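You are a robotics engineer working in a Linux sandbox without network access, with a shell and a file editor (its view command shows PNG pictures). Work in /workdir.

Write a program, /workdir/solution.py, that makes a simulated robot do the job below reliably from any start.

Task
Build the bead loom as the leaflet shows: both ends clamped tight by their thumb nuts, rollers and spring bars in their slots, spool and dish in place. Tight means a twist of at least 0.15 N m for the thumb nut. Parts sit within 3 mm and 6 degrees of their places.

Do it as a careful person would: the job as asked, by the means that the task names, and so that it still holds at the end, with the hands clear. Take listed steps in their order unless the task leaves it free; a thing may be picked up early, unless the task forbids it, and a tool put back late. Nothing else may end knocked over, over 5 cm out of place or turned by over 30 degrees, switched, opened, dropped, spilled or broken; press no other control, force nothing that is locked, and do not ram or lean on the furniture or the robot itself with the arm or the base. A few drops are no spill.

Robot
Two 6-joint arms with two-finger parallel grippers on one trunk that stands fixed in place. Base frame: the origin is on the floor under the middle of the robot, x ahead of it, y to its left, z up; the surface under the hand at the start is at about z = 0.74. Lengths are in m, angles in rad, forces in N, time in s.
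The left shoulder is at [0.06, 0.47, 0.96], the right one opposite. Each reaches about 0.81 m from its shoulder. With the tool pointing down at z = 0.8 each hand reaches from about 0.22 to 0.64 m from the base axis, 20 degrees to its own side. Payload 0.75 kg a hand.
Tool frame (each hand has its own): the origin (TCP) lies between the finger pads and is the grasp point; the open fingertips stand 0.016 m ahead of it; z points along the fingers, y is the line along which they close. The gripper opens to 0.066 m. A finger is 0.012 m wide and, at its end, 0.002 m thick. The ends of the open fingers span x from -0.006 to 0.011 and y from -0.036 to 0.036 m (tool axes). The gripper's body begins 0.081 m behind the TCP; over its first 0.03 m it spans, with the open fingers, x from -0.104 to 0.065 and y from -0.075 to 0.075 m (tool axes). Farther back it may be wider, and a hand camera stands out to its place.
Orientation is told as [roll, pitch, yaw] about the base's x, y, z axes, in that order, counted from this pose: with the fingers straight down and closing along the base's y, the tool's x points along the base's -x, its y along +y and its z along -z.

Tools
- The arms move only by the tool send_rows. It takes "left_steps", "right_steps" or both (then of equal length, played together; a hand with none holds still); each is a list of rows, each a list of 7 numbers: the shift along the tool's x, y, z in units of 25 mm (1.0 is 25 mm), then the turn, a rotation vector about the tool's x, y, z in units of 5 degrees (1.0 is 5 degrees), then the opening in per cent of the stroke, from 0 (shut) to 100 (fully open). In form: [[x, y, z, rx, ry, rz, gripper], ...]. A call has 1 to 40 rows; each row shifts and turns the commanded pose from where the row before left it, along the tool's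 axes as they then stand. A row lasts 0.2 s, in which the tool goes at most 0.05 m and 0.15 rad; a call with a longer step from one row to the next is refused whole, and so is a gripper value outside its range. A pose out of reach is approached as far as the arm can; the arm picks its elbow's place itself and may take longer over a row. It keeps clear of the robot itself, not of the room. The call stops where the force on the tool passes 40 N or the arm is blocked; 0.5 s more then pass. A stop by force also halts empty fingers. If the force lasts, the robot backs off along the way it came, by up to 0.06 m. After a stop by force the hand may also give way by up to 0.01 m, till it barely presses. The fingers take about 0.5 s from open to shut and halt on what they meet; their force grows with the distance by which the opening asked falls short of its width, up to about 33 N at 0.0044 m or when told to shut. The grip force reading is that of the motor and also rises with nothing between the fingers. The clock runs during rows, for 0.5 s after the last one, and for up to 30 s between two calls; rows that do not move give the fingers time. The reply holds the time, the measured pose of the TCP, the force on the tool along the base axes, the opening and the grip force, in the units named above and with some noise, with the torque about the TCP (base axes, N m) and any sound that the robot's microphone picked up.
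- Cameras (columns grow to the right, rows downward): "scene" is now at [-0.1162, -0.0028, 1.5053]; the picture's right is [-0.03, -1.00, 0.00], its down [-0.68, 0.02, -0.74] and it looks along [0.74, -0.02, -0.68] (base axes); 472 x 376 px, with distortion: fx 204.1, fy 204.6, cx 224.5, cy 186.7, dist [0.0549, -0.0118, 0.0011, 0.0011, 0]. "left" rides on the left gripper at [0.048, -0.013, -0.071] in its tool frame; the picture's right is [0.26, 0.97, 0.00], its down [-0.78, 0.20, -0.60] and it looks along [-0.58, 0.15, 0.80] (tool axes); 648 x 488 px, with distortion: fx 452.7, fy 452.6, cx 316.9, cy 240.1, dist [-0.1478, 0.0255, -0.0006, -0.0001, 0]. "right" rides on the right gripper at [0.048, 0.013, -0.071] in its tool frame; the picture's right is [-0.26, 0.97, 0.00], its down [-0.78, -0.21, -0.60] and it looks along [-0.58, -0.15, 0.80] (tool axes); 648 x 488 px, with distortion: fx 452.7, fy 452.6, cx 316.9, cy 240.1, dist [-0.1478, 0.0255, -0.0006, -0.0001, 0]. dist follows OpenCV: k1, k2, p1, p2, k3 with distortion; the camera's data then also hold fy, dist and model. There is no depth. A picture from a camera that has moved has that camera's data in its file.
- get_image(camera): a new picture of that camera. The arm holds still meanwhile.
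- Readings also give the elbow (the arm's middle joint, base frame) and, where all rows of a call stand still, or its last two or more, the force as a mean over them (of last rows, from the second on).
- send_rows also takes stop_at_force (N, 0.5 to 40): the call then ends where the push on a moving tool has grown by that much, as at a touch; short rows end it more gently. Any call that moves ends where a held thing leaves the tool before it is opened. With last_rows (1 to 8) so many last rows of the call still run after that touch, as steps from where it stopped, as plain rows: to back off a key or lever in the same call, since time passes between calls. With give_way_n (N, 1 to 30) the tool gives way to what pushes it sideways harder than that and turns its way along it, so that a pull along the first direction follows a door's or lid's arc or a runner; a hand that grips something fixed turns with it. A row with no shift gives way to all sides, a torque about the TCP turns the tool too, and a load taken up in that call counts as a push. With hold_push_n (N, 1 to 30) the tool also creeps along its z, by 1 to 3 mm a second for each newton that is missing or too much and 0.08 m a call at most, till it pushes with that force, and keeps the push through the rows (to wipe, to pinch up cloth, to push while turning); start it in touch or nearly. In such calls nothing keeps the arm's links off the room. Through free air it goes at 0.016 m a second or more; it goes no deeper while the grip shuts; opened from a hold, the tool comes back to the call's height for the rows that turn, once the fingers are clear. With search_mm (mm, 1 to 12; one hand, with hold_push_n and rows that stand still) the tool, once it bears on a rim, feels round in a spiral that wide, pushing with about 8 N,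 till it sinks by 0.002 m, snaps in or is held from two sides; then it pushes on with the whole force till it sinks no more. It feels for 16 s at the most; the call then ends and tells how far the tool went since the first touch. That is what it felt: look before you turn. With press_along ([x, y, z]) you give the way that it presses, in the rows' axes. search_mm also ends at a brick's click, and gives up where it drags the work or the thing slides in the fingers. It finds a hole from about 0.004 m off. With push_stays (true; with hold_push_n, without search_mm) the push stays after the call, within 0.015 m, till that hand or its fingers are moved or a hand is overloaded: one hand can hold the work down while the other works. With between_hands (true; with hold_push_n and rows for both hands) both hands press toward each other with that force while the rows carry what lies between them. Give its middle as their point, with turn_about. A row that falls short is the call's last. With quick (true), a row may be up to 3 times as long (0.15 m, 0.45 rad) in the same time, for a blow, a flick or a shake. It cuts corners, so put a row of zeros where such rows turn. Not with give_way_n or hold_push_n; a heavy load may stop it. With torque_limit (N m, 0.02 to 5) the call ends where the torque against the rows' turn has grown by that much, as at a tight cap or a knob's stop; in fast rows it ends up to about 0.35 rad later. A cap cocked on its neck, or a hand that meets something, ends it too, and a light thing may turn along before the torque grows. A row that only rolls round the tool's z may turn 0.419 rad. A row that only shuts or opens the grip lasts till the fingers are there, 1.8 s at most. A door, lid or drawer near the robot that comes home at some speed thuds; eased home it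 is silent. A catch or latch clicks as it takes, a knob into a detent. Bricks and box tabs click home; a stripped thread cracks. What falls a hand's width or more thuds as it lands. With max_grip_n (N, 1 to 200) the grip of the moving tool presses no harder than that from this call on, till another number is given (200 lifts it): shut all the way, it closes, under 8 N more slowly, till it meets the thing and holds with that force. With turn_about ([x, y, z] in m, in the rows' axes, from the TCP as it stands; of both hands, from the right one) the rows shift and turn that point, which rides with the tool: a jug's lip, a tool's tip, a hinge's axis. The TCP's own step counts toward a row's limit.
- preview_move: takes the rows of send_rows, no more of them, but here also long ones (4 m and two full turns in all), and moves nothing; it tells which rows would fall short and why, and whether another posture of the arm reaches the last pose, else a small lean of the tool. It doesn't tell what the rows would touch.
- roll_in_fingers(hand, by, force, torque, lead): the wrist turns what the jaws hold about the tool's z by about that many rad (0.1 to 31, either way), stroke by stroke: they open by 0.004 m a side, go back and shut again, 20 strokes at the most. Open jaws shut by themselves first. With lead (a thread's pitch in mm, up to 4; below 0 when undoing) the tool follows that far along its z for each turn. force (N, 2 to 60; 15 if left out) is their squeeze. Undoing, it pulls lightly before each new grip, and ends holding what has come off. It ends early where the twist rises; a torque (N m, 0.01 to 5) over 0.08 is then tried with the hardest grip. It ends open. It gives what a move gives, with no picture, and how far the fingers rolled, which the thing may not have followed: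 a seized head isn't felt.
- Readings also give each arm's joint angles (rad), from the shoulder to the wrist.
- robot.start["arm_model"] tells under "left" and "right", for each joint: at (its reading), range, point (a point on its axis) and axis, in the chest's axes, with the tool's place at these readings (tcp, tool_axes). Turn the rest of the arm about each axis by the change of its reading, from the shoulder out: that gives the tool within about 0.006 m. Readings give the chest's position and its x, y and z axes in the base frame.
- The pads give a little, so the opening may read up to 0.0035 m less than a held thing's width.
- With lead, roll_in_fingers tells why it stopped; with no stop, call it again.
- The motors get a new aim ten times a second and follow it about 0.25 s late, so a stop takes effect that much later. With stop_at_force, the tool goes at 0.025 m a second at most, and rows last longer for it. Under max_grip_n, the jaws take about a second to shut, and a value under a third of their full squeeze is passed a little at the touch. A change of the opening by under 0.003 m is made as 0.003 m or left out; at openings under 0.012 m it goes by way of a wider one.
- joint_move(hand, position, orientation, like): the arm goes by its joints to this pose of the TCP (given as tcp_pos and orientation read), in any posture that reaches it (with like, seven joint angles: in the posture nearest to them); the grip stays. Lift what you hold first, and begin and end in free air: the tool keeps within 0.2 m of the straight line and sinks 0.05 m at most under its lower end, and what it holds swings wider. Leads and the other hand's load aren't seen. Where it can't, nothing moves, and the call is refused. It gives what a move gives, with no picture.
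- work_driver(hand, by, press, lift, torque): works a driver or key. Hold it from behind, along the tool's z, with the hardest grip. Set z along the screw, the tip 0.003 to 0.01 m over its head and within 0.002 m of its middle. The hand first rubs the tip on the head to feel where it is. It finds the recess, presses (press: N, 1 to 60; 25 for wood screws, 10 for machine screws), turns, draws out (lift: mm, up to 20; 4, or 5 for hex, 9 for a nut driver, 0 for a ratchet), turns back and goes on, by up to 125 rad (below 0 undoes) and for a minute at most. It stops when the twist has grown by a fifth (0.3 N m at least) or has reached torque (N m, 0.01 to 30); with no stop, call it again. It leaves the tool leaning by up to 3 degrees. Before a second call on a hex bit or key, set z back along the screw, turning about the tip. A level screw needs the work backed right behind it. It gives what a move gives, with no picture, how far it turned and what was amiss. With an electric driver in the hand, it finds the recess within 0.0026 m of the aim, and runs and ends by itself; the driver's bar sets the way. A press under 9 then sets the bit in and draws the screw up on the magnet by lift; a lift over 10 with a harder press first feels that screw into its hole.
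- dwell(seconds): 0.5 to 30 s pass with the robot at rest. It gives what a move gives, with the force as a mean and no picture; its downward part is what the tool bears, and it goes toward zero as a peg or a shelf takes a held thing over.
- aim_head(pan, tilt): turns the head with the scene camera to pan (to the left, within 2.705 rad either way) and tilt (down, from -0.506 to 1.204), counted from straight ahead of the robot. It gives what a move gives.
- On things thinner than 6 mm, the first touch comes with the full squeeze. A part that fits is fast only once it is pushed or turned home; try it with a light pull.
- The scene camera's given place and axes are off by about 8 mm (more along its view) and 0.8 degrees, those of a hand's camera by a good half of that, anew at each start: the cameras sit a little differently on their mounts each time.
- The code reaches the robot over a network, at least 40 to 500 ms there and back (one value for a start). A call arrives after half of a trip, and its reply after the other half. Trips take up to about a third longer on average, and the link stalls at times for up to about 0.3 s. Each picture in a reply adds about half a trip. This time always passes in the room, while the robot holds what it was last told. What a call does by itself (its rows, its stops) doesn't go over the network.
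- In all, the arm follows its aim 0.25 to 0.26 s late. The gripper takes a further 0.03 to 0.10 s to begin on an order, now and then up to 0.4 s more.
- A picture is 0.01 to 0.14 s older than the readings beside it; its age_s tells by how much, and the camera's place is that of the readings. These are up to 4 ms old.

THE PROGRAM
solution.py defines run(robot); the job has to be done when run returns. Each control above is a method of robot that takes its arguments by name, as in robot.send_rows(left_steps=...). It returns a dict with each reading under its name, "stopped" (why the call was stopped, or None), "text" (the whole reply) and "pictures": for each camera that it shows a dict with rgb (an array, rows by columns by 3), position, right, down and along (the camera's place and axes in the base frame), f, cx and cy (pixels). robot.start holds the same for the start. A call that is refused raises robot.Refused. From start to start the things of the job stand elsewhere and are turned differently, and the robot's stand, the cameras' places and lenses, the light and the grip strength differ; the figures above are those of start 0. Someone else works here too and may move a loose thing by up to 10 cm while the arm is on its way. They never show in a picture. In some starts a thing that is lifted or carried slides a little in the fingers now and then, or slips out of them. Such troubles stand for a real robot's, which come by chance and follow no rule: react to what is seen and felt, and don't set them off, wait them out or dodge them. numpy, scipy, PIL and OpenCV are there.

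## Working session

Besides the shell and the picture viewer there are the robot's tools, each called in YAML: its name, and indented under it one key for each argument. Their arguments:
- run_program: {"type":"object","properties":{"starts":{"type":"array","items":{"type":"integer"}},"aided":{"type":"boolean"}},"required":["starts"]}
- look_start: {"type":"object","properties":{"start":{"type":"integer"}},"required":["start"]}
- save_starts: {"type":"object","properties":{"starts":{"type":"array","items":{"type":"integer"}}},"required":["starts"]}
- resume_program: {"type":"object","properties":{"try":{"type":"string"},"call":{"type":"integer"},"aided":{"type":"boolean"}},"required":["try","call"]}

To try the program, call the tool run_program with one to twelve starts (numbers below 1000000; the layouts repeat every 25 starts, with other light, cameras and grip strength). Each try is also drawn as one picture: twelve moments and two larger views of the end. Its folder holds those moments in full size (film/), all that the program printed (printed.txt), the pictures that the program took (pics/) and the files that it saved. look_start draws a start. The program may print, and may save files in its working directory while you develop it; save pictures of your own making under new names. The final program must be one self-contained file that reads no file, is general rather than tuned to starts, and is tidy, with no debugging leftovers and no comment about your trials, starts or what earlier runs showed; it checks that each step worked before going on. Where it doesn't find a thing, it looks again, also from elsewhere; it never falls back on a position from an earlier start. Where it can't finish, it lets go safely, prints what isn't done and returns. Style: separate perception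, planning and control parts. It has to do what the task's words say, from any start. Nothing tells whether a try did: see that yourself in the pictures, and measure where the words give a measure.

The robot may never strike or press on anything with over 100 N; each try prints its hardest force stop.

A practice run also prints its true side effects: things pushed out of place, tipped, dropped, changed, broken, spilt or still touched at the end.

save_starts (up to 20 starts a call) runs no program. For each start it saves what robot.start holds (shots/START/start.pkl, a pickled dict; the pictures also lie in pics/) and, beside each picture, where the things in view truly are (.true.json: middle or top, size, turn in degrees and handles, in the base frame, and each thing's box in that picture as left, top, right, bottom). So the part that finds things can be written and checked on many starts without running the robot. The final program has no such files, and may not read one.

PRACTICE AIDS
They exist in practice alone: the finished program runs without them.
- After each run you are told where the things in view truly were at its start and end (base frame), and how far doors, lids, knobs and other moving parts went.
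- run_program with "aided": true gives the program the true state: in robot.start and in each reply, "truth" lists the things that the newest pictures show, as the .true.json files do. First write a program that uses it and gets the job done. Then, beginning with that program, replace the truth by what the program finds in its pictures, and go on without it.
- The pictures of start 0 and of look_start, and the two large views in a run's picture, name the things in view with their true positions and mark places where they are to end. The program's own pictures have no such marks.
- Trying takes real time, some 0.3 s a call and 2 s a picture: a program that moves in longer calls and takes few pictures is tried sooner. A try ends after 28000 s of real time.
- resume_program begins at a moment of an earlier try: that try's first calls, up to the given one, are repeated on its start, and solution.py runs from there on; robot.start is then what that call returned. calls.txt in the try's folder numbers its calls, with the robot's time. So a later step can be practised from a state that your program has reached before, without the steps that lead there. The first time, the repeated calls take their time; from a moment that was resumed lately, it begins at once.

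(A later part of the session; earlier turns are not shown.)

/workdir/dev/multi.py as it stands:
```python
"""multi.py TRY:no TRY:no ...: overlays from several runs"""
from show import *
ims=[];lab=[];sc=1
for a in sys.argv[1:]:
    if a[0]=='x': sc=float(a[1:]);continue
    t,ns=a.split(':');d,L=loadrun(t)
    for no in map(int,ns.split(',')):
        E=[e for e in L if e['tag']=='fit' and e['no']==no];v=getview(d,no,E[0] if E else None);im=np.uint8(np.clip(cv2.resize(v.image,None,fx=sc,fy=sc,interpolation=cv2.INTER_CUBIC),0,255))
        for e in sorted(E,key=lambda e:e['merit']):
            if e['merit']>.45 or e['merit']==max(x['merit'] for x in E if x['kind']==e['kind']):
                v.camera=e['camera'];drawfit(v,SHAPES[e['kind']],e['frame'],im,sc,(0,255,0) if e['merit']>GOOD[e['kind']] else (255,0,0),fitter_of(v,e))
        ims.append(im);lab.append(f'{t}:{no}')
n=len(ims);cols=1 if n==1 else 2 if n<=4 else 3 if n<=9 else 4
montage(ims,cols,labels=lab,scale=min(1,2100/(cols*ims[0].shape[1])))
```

run_program:
  starts: [18,19,20,21,22,23,24,38]

```text
start 18: the program ran to its end; ended at 1366 s after 636 calls; force stops 0; side effects: none; picture: runs/029_start18/film.png
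truly, at the start (base frame, m): bead loom board middle [0.412, 0.126, 0.763], turned -172.0 degrees; bead loom end middle [0.257, 0.354, 0.771], turned 46.0 degrees; warp roller middle [0.616, 0.411, 0.756], turned -118.0 degrees; spring bar middle [0.598, 0.378, 0.755], turned -118.0 degrees; bead loom end middle [0.355, -0.123, 0.771], turned 76.0 degrees; warp roller middle [0.58, 0.345, 0.756], turned -118.0 degrees; spring bar middle [0.562, 0.311, 0.755], turned -118.0 degrees; bead dish middle [0.715, -0.249, 0.751], turned 120.0 degrees; warp spool middle [0.64, -0.083, 0.757], turned 68.0 degrees; thumb nut middle [0.509, -0.099, 0.747], turned -177.0 degrees; thumb nut middle [0.656, -0.144, 0.747], turned -144.0 degrees; loom peg middle [0.469, -0.738, 0.776], turned -90.0 degrees; loom peg middle [0.469, -0.782, 0.776], turned -90.0 degrees; loom peg middle [0.513, -0.738, 0.776], turned -90.0 degrees; loom peg middle [0.513, -0.782, 0.776], turned -90.0 degrees; loom peg middle [0.557, -0.738, 0.776], turned -90.0 degrees
truly, at the end (base frame, m): bead loom board middle [0.409, 0.072, 0.763], turned -146.0 degrees; bead loom end middle [0.324, 0.016, 0.791], turned -146.0 degrees; warp roller middle [0.529, 0.151, 0.79], turned -146.0 degrees; spring bar middle [0.501, 0.135, 0.816], turned -146.0 degrees; bead loom end middle [0.494, 0.129, 0.791], turned 34.0 degrees; warp roller middle [0.29, -0.008, 0.79], turned -147.0 degrees; spring bar middle [0.316, 0.01, 0.816], turned -146.0 degrees; bead dish middle [0.394, 0.094, 0.764], turned 138.0 degrees; warp spool middle [0.429, 0.043, 0.777], turned 111.0 degrees; thumb nut middle [0.355, 0.037, 0.777], turned 138.0 degrees; thumb nut middle [0.462, 0.108, 0.777], turned -166.0 degrees; roller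 rest middle [0.584, 0.361, 0.752], turned -120.0 degrees; loom peg middle [0.469, -0.738, 0.776], turned -90.0 degrees
235 461s SETBACK the nut doesn't get tight
421 984s SETBACK the left arm was stopped: stopped in row 37 (left hand): the held thing left the tool; the co
427 991s SETBACK the board isn't where it was
636 1366s finished

start 19: the program ran to its end; ended at 1232 s after 532 calls; force stops 0; side effects: none; picture: runs/029_start19/film.png
truly, at the start (base frame, m): bead loom board middle [0.378, 0.014, 0.763], turned 150.0 degrees; bead loom end middle [0.448, 0.284, 0.771], turned -131.0 degrees; warp roller middle [0.57, 0.305, 0.756], turned -91.0 degrees; spring bar middle [0.57, 0.267, 0.755], turned -91.0 degrees; bead loom end middle [0.387, -0.189, 0.771], turned 24.0 degrees; warp roller middle [0.57, 0.229, 0.756], turned -91.0 degrees; spring bar middle [0.569, 0.191, 0.755], turned -91.0 degrees; bead dish middle [0.718, -0.244, 0.751], turned -100.0 degrees; warp spool middle [0.605, -0.042, 0.757], turned -128.0 degrees; thumb nut middle [0.585, -0.097, 0.747], turned 4.0 degrees; thumb nut middle [0.604, -0.253, 0.747], turned 79.0 degrees; roller rest middle [0.57, 0.247, 0.752], turned -91.0 degrees
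truly, at the end (base frame, m): bead loom board middle [0.35, 0.116, 0.763], turned 100.0 degrees; bead loom end middle [0.333, 0.217, 0.791], turned 100.0 degrees; warp roller middle [0.373, -0.026, 0.79], turned -81.0 degrees; spring bar middle [0.33, 0.226, 0.816], turned -80.0 degrees; bead loom end middle [0.367, 0.015, 0.791], turned -81.0 degrees; warp roller middle [0.325, 0.258, 0.79], turned -80.0 degrees; spring bar middle [0.368, 0.006, 0.816], turned -81.0 degrees; bead dish middle [0.375, 0.121, 0.764], turned -90.0 degrees; warp spool middle [0.314, 0.11, 0.777], turned -118.0 degrees; thumb nut middle [0.339, 0.179, 0.777], turned -21.0 degrees; thumb nut middle [0.36, 0.053, 0.777], turned 86.0 degrees; roller rest middle [0.564, 0.249, 0.752], turned -90.0 degrees
445 1084s SETBACK no room to grip the spool
532 1232s finished

start 20: the program ran to its end; ended at 1031 s after 518 calls; force stops 0; side effects: none; picture: runs/029_start20/film.png
truly, at the start (base frame, m): bead loom board middle [0.466, 0.044, 0.763], turned 24.0 degrees; bead loom end middle [0.446, 0.386, 0.771], turned -112.0 degrees; warp roller middle [0.583, 0.389, 0.756], turned -90.0 degrees; spring bar middle [0.584, 0.351, 0.755], turned -90.0 degrees; bead loom end middle [0.345, -0.261, 0.771], turned 102.0 degrees; warp roller middle [0.584, 0.313, 0.756], turned -90.0 degrees; spring bar middle [0.584, 0.275, 0.755], turned -90.0 degrees; bead dish middle [0.707, -0.211, 0.751], turned -12.0 degrees; warp spool middle [0.577, -0.235, 0.757], turned -86.0 degrees; thumb nut middle [0.518, -0.216, 0.747], turned -81.0 degrees; thumb nut middle [0.445, -0.149, 0.747], turned 58.0 degrees; roller rest middle [0.584, 0.332, 0.752], turned -90.0 degrees
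truly, at the end (base frame, m): bead loom board middle [0.438, 0.062, 0.763], turned 37.0 degrees; bead loom end middle [0.357, 0.0, 0.791], turned -143.0 degrees; warp roller middle [0.553, 0.148, 0.79], turned -143.0 degrees; spring bar middle [0.528, 0.13, 0.816], turned -143.0 degrees; bead loom end middle [0.519, 0.124, 0.791], turned 37.0 degrees; warp roller middle [0.324, -0.026, 0.79], turned -143.0 degrees; spring bar middle [0.35, -0.007, 0.816], turned -142.0 degrees; bead dish middle [0.454, 0.041, 0.764], turned 56.0 degrees; warp spool middle [0.416, 0.09, 0.777], turned -8.0 degrees; thumb nut middle [0.387, 0.023, 0.777], turned -94.0 degrees; thumb nut middle [0.489, 0.101, 0.777], turned 167.0 degrees; roller rest middle [0.586, 0.329, 0.752], turned -92.0 degrees
518 1031s finished

start 21: the program ran to its end; ended at 1149 s after 542 calls; force stops 0; side effects: none; picture: runs/029_start21/film.png
truly, at the start (base frame, m): bead loom board middle [0.462, 0.04, 0.763], turned 173.0 degrees; bead loom end middle [0.42, 0.304, 0.771], turned 126.0 degrees; warp roller middle [0.618, 0.321, 0.756], turned -90.0 degrees; spring bar middle [0.617, 0.283, 0.755], turned -90.0 degrees; bead loom end middle [0.431, -0.187, 0.771], turned 41.0 degrees; warp roller middle [0.617, 0.245, 0.756], turned -90.0 degrees; spring bar middle [0.617, 0.207, 0.755], turned -90.0 degrees; bead dish middle [0.577, -0.094, 0.751], turned -104.0 degrees; warp spool middle [0.645, -0.132, 0.757], turned -134.0 degrees; thumb nut middle [0.588, -0.193, 0.747], turned -45.0 degrees; thumb nut middle [0.522, -0.322, 0.747], turned -172.0 degrees; roller rest middle [0.617, 0.263, 0.752], turned -90.0 degrees
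truly, at the end (base frame, m): bead loom board middle [0.387, 0.038, 0.763], turned -144.0 degrees; bead loom end middle [0.305, -0.022, 0.791], turned -144.0 degrees; warp roller middle [0.503, 0.123, 0.79], turned -144.0 degrees; spring bar middle [0.478, 0.104, 0.816], turned -144.0 degrees; bead loom end middle [0.47, 0.098, 0.791], turned 36.0 degrees; warp roller middle [0.271, -0.047, 0.79], turned -144.0 degrees; spring bar middle [0.297, -0.028, 0.816], turned -144.0 degrees; bead dish middle [0.372, 0.059, 0.764], turned -58.0 degrees; warp spool middle [0.409, 0.009, 0.777], turned -88.0 degrees; thumb nut middle [0.439, 0.075, 0.777], turned -93.0 degrees; thumb nut middle [0.336, 0.0, 0.777], turned 153.0 degrees; roller rest middle [0.619, 0.265, 0.752], turned -91.0 degrees
417 967s SETBACK no room to grip the bar
542 1149s finished

start 22: the program ran to its end; ended at 1559 s after 664 calls; force stops 0; side effects: none; picture: runs/029_start22/film.png
truly, at the start (base frame, m): bead loom board middle [0.448, 0.053, 0.763], turned 10.0 degrees; bead loom end middle [0.401, 0.258, 0.771], turned 172.0 degrees; warp roller middle [0.615, 0.368, 0.756], turned -88.0 degrees; spring bar middle [0.617, 0.33, 0.755], turned -88.0 degrees; bead loom end middle [0.416, -0.224, 0.771], turned 49.0 degrees; warp roller middle [0.618, 0.292, 0.756], turned -88.0 degrees; spring bar middle [0.619, 0.254, 0.755], turned -88.0 degrees; bead dish middle [0.654, -0.373, 0.751], turned -47.0 degrees; warp spool middle [0.579, -0.069, 0.757], turned -18.0 degrees; thumb nut middle [0.575, -0.301, 0.747], turned 11.0 degrees; thumb nut middle [0.585, -0.224, 0.747], turned -140.0 degrees
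truly, at the end (base frame, m): bead loom board middle [0.408, 0.061, 0.763], turned 38.0 degrees; bead loom end middle [0.328, -0.003, 0.791], turned -142.0 degrees; warp roller middle [0.296, -0.029, 0.79], turned -142.0 degrees; spring bar middle [0.321, -0.009, 0.816], turned -141.0 degrees; bead loom end middle [0.488, 0.124, 0.791], turned 39.0 degrees; warp roller middle [0.521, 0.149, 0.79], turned -141.0 degrees; spring bar middle [0.496, 0.13, 0.816], turned -141.0 degrees; bead dish middle [0.424, 0.04, 0.764], turned 14.0 degrees; warp spool middle [0.386, 0.089, 0.777], turned 10.0 degrees; thumb nut middle [0.358, 0.021, 0.777], turned 26.0 degrees; thumb nut middle [0.458, 0.1, 0.777], turned 152.0 degrees; roller rest middle [0.616, 0.312, 0.752], turned -88.0 degrees
407 1013s SETBACK the left arm was stopped: stopped in row 23 (left hand): the held thing left the tool; the c
664 1559s finished

start 23: the program ran to its end; ended at 512 s after 231 calls; force stops 0; side effects: none; picture: runs/029_start23/film.png
truly, at the start (base frame, m): bead loom board middle [0.395, 0.071, 0.763], turned -179.0 degrees; bead loom end middle [0.444, 0.28, 0.771], turned -70.0 degrees; warp roller middle [0.634, 0.425, 0.756], turned -98.0 degrees; spring bar middle [0.629, 0.388, 0.755], turned -98.0 degrees; bead loom end middle [0.372, -0.181, 0.771], turned -89.0 degrees; warp roller middle [0.624, 0.35, 0.756], turned -98.0 degrees; spring bar middle [0.619, 0.312, 0.755], turned -98.0 degrees; bead dish middle [0.671, -0.266, 0.751], turned -104.0 degrees; warp spool middle [0.572, -0.186, 0.757], turned 23.0 degrees; thumb nut middle [0.594, -0.072, 0.747], turned 102.0 degrees; thumb nut middle [0.672, -0.196, 0.747], turned -66.0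 degrees; roller rest middle [0.626, 0.368, 0.752], turned -98.0 degrees
truly, at the end (base frame, m): bead loom board middle [0.395, 0.071, 0.763], turned -179.0 degrees; bead loom end middle [0.389, 0.323, 0.771], turned 150.0 degrees; warp roller middle [0.634, 0.425, 0.756], turned -98.0 degrees; spring bar middle [0.629, 0.388, 0.755], turned -98.0 degrees; bead loom end middle [0.372, -0.181, 0.771], turned -89.0 degrees; warp roller middle [0.624, 0.35, 0.756], turned -98.0 degrees; spring bar middle [0.619, 0.312, 0.755], turned -98.0 degrees; bead dish middle [0.671, -0.266, 0.751], turned -104.0 degrees; warp spool middle [0.572, -0.186, 0.757], turned 23.0 degrees; thumb nut middle [0.594, -0.072, 0.747], turned 102.0 degrees; thumb nut middle [0.672, -0.196, 0.747], turned -66.0 degrees; roller rest middle [0.626, 0.368, 0.752], turned -98.0 degrees; loom peg middle [0.469, -0.738, 0.776], turned -90.0 degrees
63 139s SETBACK the board isn't where it was
100 218s SETBACK a board can't be found
149 327s SETBACK the board isn't where it was
209 464s SETBACK the board isn't where it was
221 490s SETBACK no room to put the end down
223 494s SETBACK no room to put the end down
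225 496s SETBACK no room to put the end down
not done: end, nut, roller, bar, spool, dish
231 512s finished

start 24: the program ran to its end; ended at 998 s after 517 calls; force stops 0; side effects: none; picture: runs/029_start24/film.png
truly, at the start (base frame, m): bead loom board middle [0.453, 0.007, 0.763], turned 19.0 degrees; bead loom end middle [0.343, 0.205, 0.771], turned 106.0 degrees; warp roller middle [0.647, 0.366, 0.756], turned -106.0 degrees; spring bar middle [0.637, 0.329, 0.755], turned -106.0 degrees; bead loom end middle [0.587, -0.332, 0.771], turned -20.0 degrees; warp roller middle [0.626, 0.293, 0.756], turned -106.0 degrees; spring bar middle [0.615, 0.256, 0.755], turned -106.0 degrees; bead dish middle [0.756, -0.258, 0.751], turned 117.0 degrees; warp spool middle [0.654, -0.178, 0.757], turned -95.0 degrees; thumb nut middle [0.562, -0.173, 0.747], turned -116.0 degrees; thumb nut middle [0.501, -0.162, 0.747], turned -9.0 degrees
truly, at the end (base frame, m): bead loom board middle [0.408, 0.086, 0.763], turned 20.0 degrees; bead loom end middle [0.503, 0.12, 0.792], turned 20.0 degrees; warp roller middle [0.543, 0.135, 0.79], turned -159.0 degrees; spring bar middle [0.513, 0.123, 0.816], turned -160.0 degrees; bead loom end middle [0.312, 0.051, 0.791], turned -160.0 degrees; warp roller middle [0.273, 0.036, 0.79], turned -160.0 degrees; spring bar middle [0.303, 0.047, 0.816], turned -159.0 degrees; bead dish middle [0.417, 0.062, 0.764], turned -143.0 degrees; warp spool middle [0.395, 0.12, 0.777], turned -65.0 degrees; thumb nut middle [0.468, 0.108, 0.78], turned 57.0 degrees; thumb nut middle [0.348, 0.064, 0.777], turned -46.0 degrees; roller rest middle [0.631, 0.312, 0.752], turned -107.0 degrees
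220 468s SETBACK the nut isn't where it was
317 747s SETBACK the board isn't where it was
517 998s finished

start 38: the program ran to its end; ended at 1108 s after 474 calls; force stops 0; side effects: none; picture: runs/029_start38/film.png
truly, at the start (base frame, m): bead loom board middle [0.355, 0.073, 0.763], turned -51.0 degrees; bead loom end middle [0.512, 0.32, 0.771], turned 89.0 degrees; warp roller middle [0.615, 0.309, 0.756], turned -92.0 degrees; spring bar middle [0.614, 0.271, 0.755], turned -92.0 degrees; bead loom end middle [0.336, -0.295, 0.771], turned -59.0 degrees; warp roller middle [0.612, 0.233, 0.756], turned -92.0 degrees; spring bar middle [0.61, 0.195, 0.755], turned -92.0 degrees; bead dish middle [0.696, -0.276, 0.751], turned -152.0 degrees; warp spool middle [0.544, -0.145, 0.757], turned -119.0 degrees; thumb nut middle [0.566, -0.224, 0.747], turned -94.0 degrees; thumb nut middle [0.46, -0.355, 0.747], turned -19.0 degrees; roller rest middle [0.613, 0.251, 0.752], turned -92.0 degrees
truly, at the end (base frame, m): bead loom board middle [0.334, 0.104, 0.763], turned -79.0 degrees; bead loom end middle [0.315, 0.204, 0.791], turned 101.0 degrees; warp roller middle [0.306, 0.245, 0.79], turned -79.0 degrees; spring bar middle [0.312, 0.213, 0.816], turned -78.0 degrees; bead loom end middle [0.354, 0.003, 0.791], turned -79.0 degrees; warp roller middle [0.362, -0.038, 0.79], turned -79.0 degrees; spring bar middle [0.355, -0.007, 0.816], turned -79.0 degrees; bead dish middle [0.309, 0.099, 0.764], turned -111.0 degrees; warp spool middle [0.369, 0.111, 0.777], turned -98.0 degrees; thumb nut middle [0.346, 0.041, 0.777], turned -61.0 degrees; thumb nut middle [0.322, 0.166, 0.777], turned 127.0 degrees; roller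 rest middle [0.613, 0.253, 0.752], turned -92.0 degrees
474 1108s finished
```

```bash
cd /workdir; cat > /tmp/tw.sh <<'E'
for d in "$@"; do echo "== $d"; grep -E "ratchet|TIGHTEN|SETBACK" runs/$d/log.txt | awk '{ if ($3=="ratchet") printf "%s%s ", $8, ($4=="(1,"?"*":""); else printf "\n%s %s: ", $1,$3 }' | grep -v "^$" | cut -c1-420; echo; done
E
bash /tmp/tw.sh 029_start{18,19,20,21,22,24,38}
```

```text
== 029_start18
200 TIGHTEN: 0.01 0.07 0.05 0.0 0.02 0.01 0.02 0.0 
235 SETBACK: 
239 TIGHTEN: 0.12 0.05* 0.06 0.1 0.11 -0.05* 0.02 0.09 0.0 0.13 0.0* 0.06 0.28 0.22* 0.23* 0.2* 0.14* 0.0* 0.19* 0.17* 0.25* 0.22* 0.15* 
376 TIGHTEN: 0.05 0.04 0.07 0.08 0.05 0.03 0.07 0.03 0.08 0.03 0.03 0.05 0.07 0.04 0.03 0.06 0.26 
421 SETBACK: 
425 TIGHTEN: 
427 SETBACK: 
455 TIGHTEN: 0.23* 0.3* 0.25* 0.19* 0.21* 0.22* 0.24* 

== 029_start19
175 TIGHTEN: 0.05 0.05 0.01 0.04 0.06 0.05 0.01 0.09 0.07 0.03 0.05 0.07 0.05 0.02 0.0 0.0 0.25 0.24* 0.31* 0.38* 0.29* 
248 TIGHTEN: 0.03 0.07 0.12 0.14* 0.0* 0.11* 0.0* 0.09* 0.07* 0.13* 0.14* 0.12* 0.15* 0.02* 0.12* 0.15* 0.0* -0.01* 0.17* 0.13* 0.13* 0.14* 0.11* 0.0* 0.13* -0.04* 0.14* 0.18* 0.14* 0.12* 0.08* 0.1* 0.14* 0.14* 0.16* 0.01* 0.14* 0.1* 0.15* -0.02* 0.13* 0.13* 0.36* 
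445 SETBACK: 

== 029_start20
179 TIGHTEN: 0.0 0.01 0.11 0.04 0.01 0.04 0.05 0.04 0.0 -0.01 0.01 -0.01 0.01 0.1 0.05 -0.02 0.22 0.2* 0.18* 0.21* 0.29* 0.18* 0.24* 0.28* 
291 TIGHTEN: 0.07 0.07 0.05 0.03 0.01 0.03 0.06 0.11 0.08 0.04 0.07 0.04 0.04 0.0 0.08 0.08 0.2 0.32* 0.24* 0.3* 0.32* 

== 029_start21
189 TIGHTEN: 0.04 0.03 0.01 0.02 0.14 0.0* 0.04* -0.01 0.12 0.06* 0.06 0.09 0.11 0.0* 0.05 0.0 0.09 0.03 0.15 0.25* 0.23* 0.24* 0.28* 0.25* 0.25* 0.24* 
272 TIGHTEN: 0.06 0.03 0.1 0.09 0.01 0.03 0.03 -0.01 0.1 0.04 0.02 0.01 -0.02 0.02 0.03 0.06 0.2 0.17* 0.18* 0.1* 0.17* 0.18* 0.18* 0.22* 0.18* 0.22* 0.23* 0.18* 0.19* 
417 SETBACK: 

== 029_start22
194 TIGHTEN: -0.02 0.08 0.0 0.05 0.01 0.0 0.03 0.0 0.08 -0.03 0.03 0.04 0.02 0.02 0.04 0.0 0.22 0.19* 0.17* 0.18* 0.22* 0.14* 0.18* 0.2* 0.18* 0.26* 0.17* 0.26* 
351 TIGHTEN: 0.04 0.14 0.06* 0.05* 0.07* 0.07 0.08 0.04 0.12 0.06* -0.01 0.05 0.1 -0.01 0.01 0.02 0.06 0.01 0.08 0.14 0.1* 0.16* 0.18* 0.18* 0.2* 0.17* 
407 SETBACK: 
411 TIGHTEN: 0.18* 0.12* 0.03* 0.12* 0.13* 0.14* 0.13* 0.12* 0.15* 0.12* 0.07* 0.2* 0.15* 0.15* 0.07* 0.14* 0.18* 0.1* 0.14* 

== 029_start24
155 TIGHTEN: 0.02 0.02 0.05 0.08 0.03 0.11 0.06 0.04 0.06 0.03 0.07 0.05 0.1 0.08 0.06 0.05 0.25 0.26* 0.24* 0.19* 0.23* 0.18* 0.22* 0.21* 0.21* 
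220 SETBACK: 
250 TIGHTEN: 0.06 0.1 0.1 0.11* 0.07* 0.26* 0.02* 0.07* 0.28* 0.17* 0.06* 0.33* 0.06* 0.06* 0.06* 0.09* 0.1* 0.32* 0.09* 0.02* 0.07* 0.09* 0.07* 0.3* 
317 SETBACK: 

== 029_start38
156 TIGHTEN: 0.05 0.07 0.08 0.09 0.07 0.08 0.05 0.09 0.1 0.05 0.1 0.05 0.0 0.06 0.07 0.2 0.18* 0.18* 0.22* 0.22* 0.24* 0.23* 0.24* 0.23* 
234 TIGHTEN: 0.0 0.08 0.06 0.09 0.12 0.1* 0.09* 0.07* 0.05* 0.05* 0.04 0.06 0.01 0.08 0.12 0.11* 0.11* 0.11* 0.09* 0.1* 0.05* 0.07* 0.06* 0.02* 0.04* 0.05* 0.03* 0.16 0.31* 0.29* 0.21* 0.29* 0.19* 0.15* 0.17* 
```

```bash
cd /workdir && awk '$1>=150 && $1<=325' runs/029_start24/log.txt | grep -v " go " | cut -c1-150 | head -150
```

```text
150 238s RELEASE right nut[362.    8.1 774.6]
152 240s   grip 37.7 -> 37.8 0.0 [361.9    8.31 797.61]
153 241s CONFIRM right nut[361.4   8.1 769.1]
155 243s   fit 155 loom01  m0.76 e0.76 p0.85 s0.66 [-0.    0.1   0.07  0.09 -0.37  0.04]
155 243s   fit 155 nut  m0.88 e0.88 p0.87 s1.00 [ 0.53  0.54  2.91  2.39 -2.25  0.01]
155 243s CHECKPOINT
155 243s TIGHTEN nut[361.4   8.2 769.2]
157 245s   fit 157 loom01  m0.70 e0.70 p0.89 s0.55 [ 0.39 -0.29 -0.32  0.06 -0.09  0.05]
166 255s   grip 37.7 -> 37.8 0.0 [363.92  10.4  790.11]
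167 255s   fit 167 loom01  m0.65 e0.65 p0.93 s0.24 [-0.66  0.07  0.1   0.05  0.12 -0.1 ]
167 255s   fit 167 nut held m0.66 e0.66 p0.88 s1.00 [-0.2  -0.6   3.05  0.39  0.18  0.  ]
168 263s   ratchet (3, 1, 0.0327) twist 0.02 w24.8 25.5 [363.29   7.31 788.23]
169 271s   ratchet (3, 1, 0.0327) twist 0.02 w24.3 25.4 [362.91   7.8  789.29]
170 279s   ratchet (3, 1, 0.0327) twist 0.05 w24.8 25.9 [365.31   8.17 795.56]
171 285s   ratchet (3, 1, 0.0327) twist 0.08 w24.6 26.1 [365.12   8.67 795.45]
172 286s   grip 37.7 -> 37.6 0.1 [365.12   8.67 795.45]
173 286s   fit 173 loom01  m0.73 e0.77 p0.95 s0.22 [ 1.12  0.6  -0.15  0.02 -0.09 -0.01]
173 286s   fit 173 nut held m0.80 e0.80 p0.92 s1.00 [ 0.3  -0.09  1.06 -0.05  0.68  0.  ]
174 293s   ratchet (3, 1, 0.0327) twist 0.03 w24.8 26.2 [367.9    8.36 796.33]
175 300s   ratchet (3, 1, 0.0327) twist 0.11 w24.5 25.6 [367.6    8.67 795.02]
176 307s   ratchet (3, 1, 0.0327) twist 0.06 w24.6 25.9 [366.2    8.58 793.05]
177 314s   ratchet (3, 1, 0.0327) twist 0.04 w24.8 25.6 [367.6    8.77 794.34]
178 315s   grip 37.7 -> 37.8 0.0 [367.8    9.37 792.91]
179 315s   fit 179 loom01  m0.75 e0.80 p0.89 s0.20 [ 0.63  0.27 -0.36  0.03 -0.13  0.09]
179 315s   fit 179 nut held m0.80 e0.80 p0.90 s1.00 [-0.13 -0.3   0.35 -0.3   0.99 -0.  ]
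180 322s   ratchet (3, 1, 0.0327) twist 0.06 w24.3 25.2 [365.7    8.39 791.28]
181 329s   ratchet (3, 1, 0.0327) twist 0.03 w24.8 25.9 [366.89   8.88 791.95]
182 336s   ratchet (3, 1, 0.0327) twist 0.07 w24.8 24.9 [366.79   8.89 792.25]
183 344s   ratchet (3, 1, 0.0327) twist 0.05 w24.8 26.3 [365.2    8.8  790.07]
184 345s   grip 37.7 -> 37.8 0.0 [364.99   8.8  788.66]
185 345s   fit 185 loom01  m0.70 e0.75 p0.95 s0.19 [ 0.26  0.62 -0.18  0.26 -0.03 -0.09]
185 345s   fit 185 nut held m0.76 e0.76 p0.93 s1.00 [ 0.47  0.24 -2.24  0.2   0.28  0.  ]
186 351s   ratchet (3, 1, 0.0327) twist 0.1 w24.8 26.0 [366.6    8.88 791.07]
187 358s   ratchet (3, 1, 0.0327) twist 0.08 w24.8 25.5 [366.49   9.09 791.07]
188 365s   ratchet (3, 1, 0.0327) twist 0.06 w24.8 25.8 [367.69   9.58 791.66]
189 372s   ratchet (3, 1, 0.0327) twist 0.05 w24.8 25.4 [366.5    9.49 790.58]
190 373s   grip 37.7 -> 37.8 0.1 [366.6    9.78 790.56]
191 373s   fit 191 loom01  m0.75 e0.80 p0.96 s0.20 [-0.06  0.2  -0.15  0.04 -0.13 -0.13]
191 373s   fit 191 nut held m0.77 e0.77 p0.93 s1.00 [ 0.27 -0.04 -3.28 -0.14  0.81  0.  ]
192 380s   ratchet (3, 1, 0.0327) twist 0.25 w24.8 26.3 [367.6    9.88 789.06]
193 388s   ratchet (1, 15, 0.0327) twist 0.26 w24.8 25.8 [365.21   9.89 789.  ]
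194 389s   grip 37.7 -> 37.8 0.2 [365.21   9.89 789.01]
195 389s   fit 195 loom01  m0.67 e0.72 p0.93 s0.21 [-1.23  0.4   0.25 -0.1  -0.01 -0.58]
195 389s   fit 195 nut held m0.80 e0.80 p0.93 s1.00 [ 0.76 -0.52 -4.07  0.03  0.69 -0.  ]
196 398s   ratchet (1, 15, 0.0327) twist 0.24 w24.8 25.6 [359.97  13.7  789.52]
197 407s   ratchet (1, 15, 0.0327) twist 0.19 w24.8 25.7 [361.95  12.29 790.11]
198 408s   grip 37.7 -> 37.8 0.1 [367.18   9.19 790.08]
199 408s   fit 199 loom01  m0.75 e0.81 p0.88 s0.20 [-1.79  1.33 -0.3  -0.1  -0.2  -1.69]
199 408s   fit 199 nut held m0.75 e0.75 p0.95 s1.00 [ 0.21  0.01 -3.27  0.24  1.14 -0.  ]
200 416s   ratchet (1, 15, 0.0327) twist 0.23 w24.8 25.7 [368.02  11.67 792.03]
201 425s   ratchet (1, 15, 0.0327) twist 0.18 w24.8 25.8 [367.72  11.06 792.73]
202 426s   grip 37.7 -> 37.8 0.1 [366.73  11.66 794.76]
203 426s   fit 203 loom01  m0.76 e0.82 p0.91 s0.20 [ 0.34 -2.44 -0.33 -0.12 -0.19  0.11]
203 426s   fit 203 nut held m0.77 e0.77 p0.94 s1.00 [ 0.23 -0.15 -3.27  0.11  0.92 -0.  ]
204 434s   ratchet (1, 15, 0.0327) twist 0.22 w24.8 25.4 [363.54  10.19 789.71]
205 443s   ratchet (1, 15, 0.0327) twist 0.21 w24.8 24.9 [358.87  13.61 789.01]
206 444s   grip 37.7 -> 37.8 0.1 [364.3   10.01 789.19]
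207 444s   fit 207 loom01  m0.76 e0.82 p0.88 s0.19 [-1.65  2.37 -0.3  -0.1  -0.2  -1.55]
207 444s   fit 207 nut held m0.74 e0.74 p0.93 s1.00 [ 0.38 -0.   -3.44  0.19  0.9  -0.  ]
211 456s   ratchet (1, 15, 0.0327) twist 0.21 w24.5 25.1 [358.9   15.29 790.33]
212 457s   grip 37.7 -> 37.4 0.0 [361.78  13.78 790.21]
214 459s joint_move {'hand': 'right'} stopped: None 
216 462s   fit 216 loom01  m0.83 e0.83 p0.84 s0.71 [-1.52  0.41 -0.24 -0.29 -0.17 -1.26]
216 462s CONFIRM right nut[356.4  15.2 769.3]
218 464s   fit 218 loom01  m0.81 e0.81 p0.82 s0.43 [-0.13 -0.31 -0.05 -0.23 -0.18  0.12]
218 464s   fit 218 nut  m0.87 e0.87 p0.70 s1.00 [ 0.59 -0.26  2.78 -2.73 -3.89 -0.06]
218 464s CHECKPOINT
218 464s CARRY_OUT right nut[ 561.  -172.7  739.7]->nut[465.9  80.9 769.5] cost 1.6 lean 35
218 464s TAKE right nut[ 561.  -172.7  739.7] 
220 468s   fit 220 nut  m0.00 e0.00 p0.00 s1.00 [ 0.52  1.12 -0.03 -0.01  0.   -0.  ]
220 468s   fit 220 nut  m0.00 e0.00 p0.00 s1.00 [ 26.15 -16.75   1.12   0.03  -0.01  -0.01]
220 468s SETBACK the nut isn't where it was
220 468s RECOVER
222 470s   grip 66.0 -> 65.9 0.1 [ 533.03 -150.73  782.74]
224 472s joint_move {'hand': 'right'} stopped: None 
224 472s CHECKPOINT
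224 472s SEARCH 
226 475s   fit 226 nut  m0.72 e0.77 p0.56 s1.00 [-0.23  0.09 -0.71  0.12  0.08 -0.  ]
226 475s CHECKPOINT
226 475s CARRY_OUT right nut[ 530.1 -227.7  739.3]->nut[465.9  80.9 769.5] cost 1.7 lean 35
226 475s TAKE right nut[ 530.1 -227.7  739.3] 
228 478s   fit 228 nut  m0.67 e0.67 p0.64 s1.00 [-0.19  1.32  1.27 -1.29 -0.34  0.  ]
235 486s   grip 0.0 -> 24.6 32.8 [ 527.18 -222.15  760.93]
235 486s LIFT right nut[ 529.9 -226.3  741.3]
236 488s BRING right nut[465.9  80.9 769.5]
238 494s   fit 238 nut held m0.77 e0.77 p0.87 s1.00 [-0.59 -0.18  2.64 -0.11  0.37  0.08]
238 494s   fit 238 loom01  m0.68 e0.71 p0.85 s0.23 [ 0.25  1.1   0.39  0.23 -0.44 -0.19]
241 497s   fit 241 nut held m0.74 e0.74 p0.88 s1.00 [ 0.01 -0.05 -0.05  0.11 -0.07 -0.08]
241 497s INSERT right nut[466.1  81.6 770.4] 
245 500s RELEASE right nut[466.8  81.3 775.6]
247 502s   grip 37.7 -> 37.8 0.0 [462.06  76.03 796.6 ]
248 504s CONFIRM right nut[466.1  81.6 770.4]
250 505s   fit 250 loom01  m0.69 e0.69 p0.86 s0.44 [-0.22 -0.73  0.12 -0.18 -0.56 -0.14]
250 505s   fit 250 nut  m0.69 e0.69 p0.77 s1.00 [-1.24 -1.4   4.24  1.97 -1.17  0.06]
250 505s CHECKPOINT
250 505s TIGHTEN nut[465.9  81.  770.1]
253 512s   fit 253 loom01  m0.73 e0.73 p0.90 s0.44 [-0.45 -0.93 -0.17 -0.23 -0.26  0.41]
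258 517s   grip 37.7 -> 38.1 0.0 [467.93  82.64 791.1 ]
259 517s   fit 259 loom01  m0.49 e0.49 p0.78 s0.31 [-0.28  0.38 -0.28 -0.12 -0.35 -0.13]
259 517s   fit 259 nut held m0.53 e0.53 p0.76 s1.00 [-0.76 -0.99  4.84  0.69 -0.41  0.01]
260 526s   ratchet (3, 1, 0.0327) twist 0.06 w24.8 26.0 [465.27  81.94 789.53]
261 532s   ratchet (3, 1, 0.0327) twist 0.1 w24.8 26.0 [466.13  80.44 791.29]
262 540s   ratchet (3, 1, 0.0327) twist 0.1 w24.8 25.9 [467.43  80.54 792.  ]
263 548s   ratchet (1, 15, 0.0327) twist 0.11 w24.8 25.9 [466.44  79.46 791.99]
264 549s   grip 37.7 -> 37.8 0.0 [468.11  78.33 793.99]
265 549s   fit 265 loom01  m0.63 e0.64 p0.86 s0.24 [ 2.22  0.34 -0.15 -0.17 -0.36 -0.68]
265 549s   fit 265 nut held m0.74 e0.74 p0.86 s1.00 [ 0.27  0.17  2.01 -0.48  0.62 -0.01]
266 558s   ratchet (1, 15, 0.0327) twist 0.07 w24.8 26.5 [471.71  80.22 792.2 ]
267 566s   ratchet (1, 15, 0.0327) twist 0.26 w23.7 21.8 [470.41  80.11 790.33]
268 567s   grip 37.7 -> 37.8 0.2 [469.93  80.34 790.72]
269 567s   fit 269 loom01  m0.07 e0.07 p0.75 s0.23 [-0.61  1.3  -0.77 -0.07  0.34  0.73]
269 567s   fit 269 nut held m0.63 e0.63 p0.88 s1.00 [ 1.91 -6.39  5.27 -0.83  0.69 -0.01]
273 580s   ratchet (1, 15, 0.0327) twist 0.02 w24.8 25.4 [475.9   78.61 793.03]
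274 588s   ratchet (1, 15, 0.0327) twist 0.07 w24.0 25.7 [471.19  73.43 792.09]
275 589s   grip 37.7 -> 38.1 0.0 [473.75  73.18 793.79]
276 589s   fit 276 loom01  m0.10 e0.10 p0.62 s0.25 [-1.65 -7.25 -0.2   0.3   0.    8.64]
276 589s   fit 276 nut held m0.80 e0.80 p0.85 s1.00 [ 8.26  1.07  1.36 -0.41  0.84 -0.  ]
280 602s   ratchet (1, 15, 0.0327) twist 0.28 w25.0 25.5 [486.14  80.12 790.5 ]
281 610s   ratchet (1, 15, 0.0327) twist 0.17 w24.8 25.8 [482.96  78.23 791.81]
282 611s   grip 37.7 -> 37.8 0.1 [484.24  78.42 793.39]
283 611s   fit 283 loom01  m0.07 e0.07 p0.78 s0.25 [-1.98 -4.6  -0.55 -0.09  0.16  1.21]
283 611s   fit 283 nut held m0.76 e0.76 p0.88 s1.00 [ 2.81  3.11  1.5  -0.37  0.43 -0.  ]
287 624s   ratchet (1, 15, 0.0327) twist 0.06 w24.8 25.8 [486.67  81.83 790.83]
288 632s   ratchet (1, 15, 0.0327) twist 0.33 w24.8 26.1 [483.96  79.11 791.53]
289 633s   grip 37.7 -> 37.8 0.0 [485.06  79.21 793.72]
290 633s   fit 290 loom01  m0.07 e0.07 p0.79 s0.25 [-3.43 -6.78 -0.87 -0.09  0.33  1.09]
290 633s   fit 290 nut held m0.72 e0.72 p0.85 s1.00 [ 1.13  0.8   1.51 -0.51  0.56 -0.01]
291 642s   ratchet (1, 15, 0.0327) twist 0.06 w24.8 25.2 [485.77  81.03 790.02]
292 650s   ratchet (1, 15, 0.0327) twist 0.06 w24.8 25.2 [484.77  80.14 792.02]
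293 651s   grip 37.7 -> 37.4 0.0 [485.95  80.21 792.22]
294 651s   fit 294 loom01  m0.06 e0.06 p0.70 s0.23 [-0.01  5.22  0.19 -0.09  0.02 -2.36]
294 651s   fit 294 nut held m0.60 e0.60 p0.85 s1.00 [ 1.67  0.57  1.15 -0.34 -0.02 -0.  ]
295 660s   ratchet (1, 15, 0.0327) twist 0.06 w25.0 25.5 [486.75  79.71 791.43]
296 669s   ratchet (1, 15, 0.0327) twist 0.09 w24.8 25.4 [487.74  80.31 790.52]
297 670s   grip 37.7 -> 37.8 0.1 [489.14  80.5  794.13]
298 670s   fit 298 loom01  m0.06 e0.06 p0.77 s0.28 [ -1.07 -11.11  -0.21  -0.26   0.05   1.63]
298 670s   fit 298 nut held m0.65 e0.65 p0.88 s1.00 [ 1.72  0.53  1.05 -0.27  0.46 -0.01]
299 678s   ratchet (1, 15, 0.0327) twist 0.1 w24.8 25.3 [488.54  79.43 791.81]
300 687s   ratchet (1, 15, 0.0327) twist 0.32 w24.8 25.5 [487.42  80.14 790.77]
301 688s   grip 37.7 -> 37.8 0.1 [488.03  80.32 791.31]
302 688s   fit 302 loom01  m0.08 e0.08 p0.66 s0.27 [-3.95 -8.34  0.47  0.37 -0.12  0.4 ]
302 688s   fit 302 nut held m0.71 e0.71 p0.88 s1.00 [ 1.47 -1.3   0.42 -0.67  0.84 -0.01]
303 696s   ratchet (1, 15, 0.0327) twist 0.09 w24.8 25.7 [490.61  78.98 791.93]
304 704s   ratchet (1, 15, 0.0327) twist 0.02 w25.0 25.5 [489.82  77.9  792.32]
305 705s   grip 37.7 -> 37.8 0.1 [489.63  78.21 792.52]
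306 705s   fit 306 loom01  m0.09 e0.09 p0.70 s0.27 [-4.78 -7.81  0.63  0.29 -0.35 -0.56]
306 705s   fit 306 nut held m0.68 e0.68 p0.88 s1.00 [ 0.89 -2.08  0.08 -0.44  0.67 -0.  ]
307 714s   ratchet (1, 15, 0.0327) twist 0.07 w24.8 25.3 [491.21  76.22 792.22]
308 722s   ratchet (1, 15, 0.0327) twist 0.09 w25.0 25.7 [488.41  76.12 790.79]
309 724s   grip 37.7 -> 38.1 0.0 [490.77  74.28 795.39]
```

```bash
cd /workdir/dev && python multi.py 029_start24:265,269,276,283,302,317; awk '$1>=309 && $1<=335' ../runs/029_start24/log.txt | grep -v " go " | cut -c1-150
```

```text
309 724s   grip 37.7 -> 38.1 0.0 [490.77  74.28 795.39]
310 724s   fit 310 loom01  m0.09 e0.09 p0.69 s0.25 [ 1.21 -3.83  1.39  0.56 -0.46  2.63]
310 724s   fit 310 nut held m0.73 e0.73 p0.88 s1.00 [ 3.3  -0.02 -0.41 -0.59  0.7  -0.01]
311 733s   ratchet (1, 15, 0.0327) twist 0.07 w24.8 25.6 [493.89  75.81 792.8 ]
312 741s   ratchet (1, 15, 0.0327) twist 0.3 w24.8 25.8 [492.16  74.21 792.55]
313 742s   grip 37.7 -> 37.8 0.0 [493.35  73.6  794.25]
315 745s joint_move {'hand': 'left'} stopped: None 
317 747s   fit 317 loom01  m0.05 e0.05 p0.58 s0.51 [ 1.23  1.49  0.08  0.   -0.05  0.54]
317 747s   fit 317 loom01  m0.15 e0.15 p0.73 s0.59 [-12.31  12.78   0.4   -0.22  -0.38 -31.69]
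317 747s SETBACK the board isn't where it was
317 747s RECOVER
319 751s   grip 66.0 -> 65.8 0.1 [363.45  37.47 959.82]
321 752s joint_move {'hand': 'left'} stopped: None 
321 752s CHECKPOINT
321 752s SEARCH 
323 753s   fit 323 loom01  m0.68 e0.68 p0.84 s0.66 [ -8.4    4.77   0.06  -0.38  -0.05 -20.43]
323 753s   fit 323 loom01  m0.62 e0.62 p0.76 s0.66 [ 0.06 -0.05 -0.05 -0.15 -0.03 -0.05]
323 753s CHECKPOINT
323 753s SLIDE_BOARD left end[335.8 130.2 759.9]  
323 753s TAKE left end[335.8 130.2 759.9] 
325 759s   fit 325 end  m0.73 e0.73 p0.90 s0.89 [-0.22  0.02  1.1  -0.13  0.05  0.38]
330 765s   grip 0.0 -> 57.1 32.4 [327.78 133.39 801.31]
```

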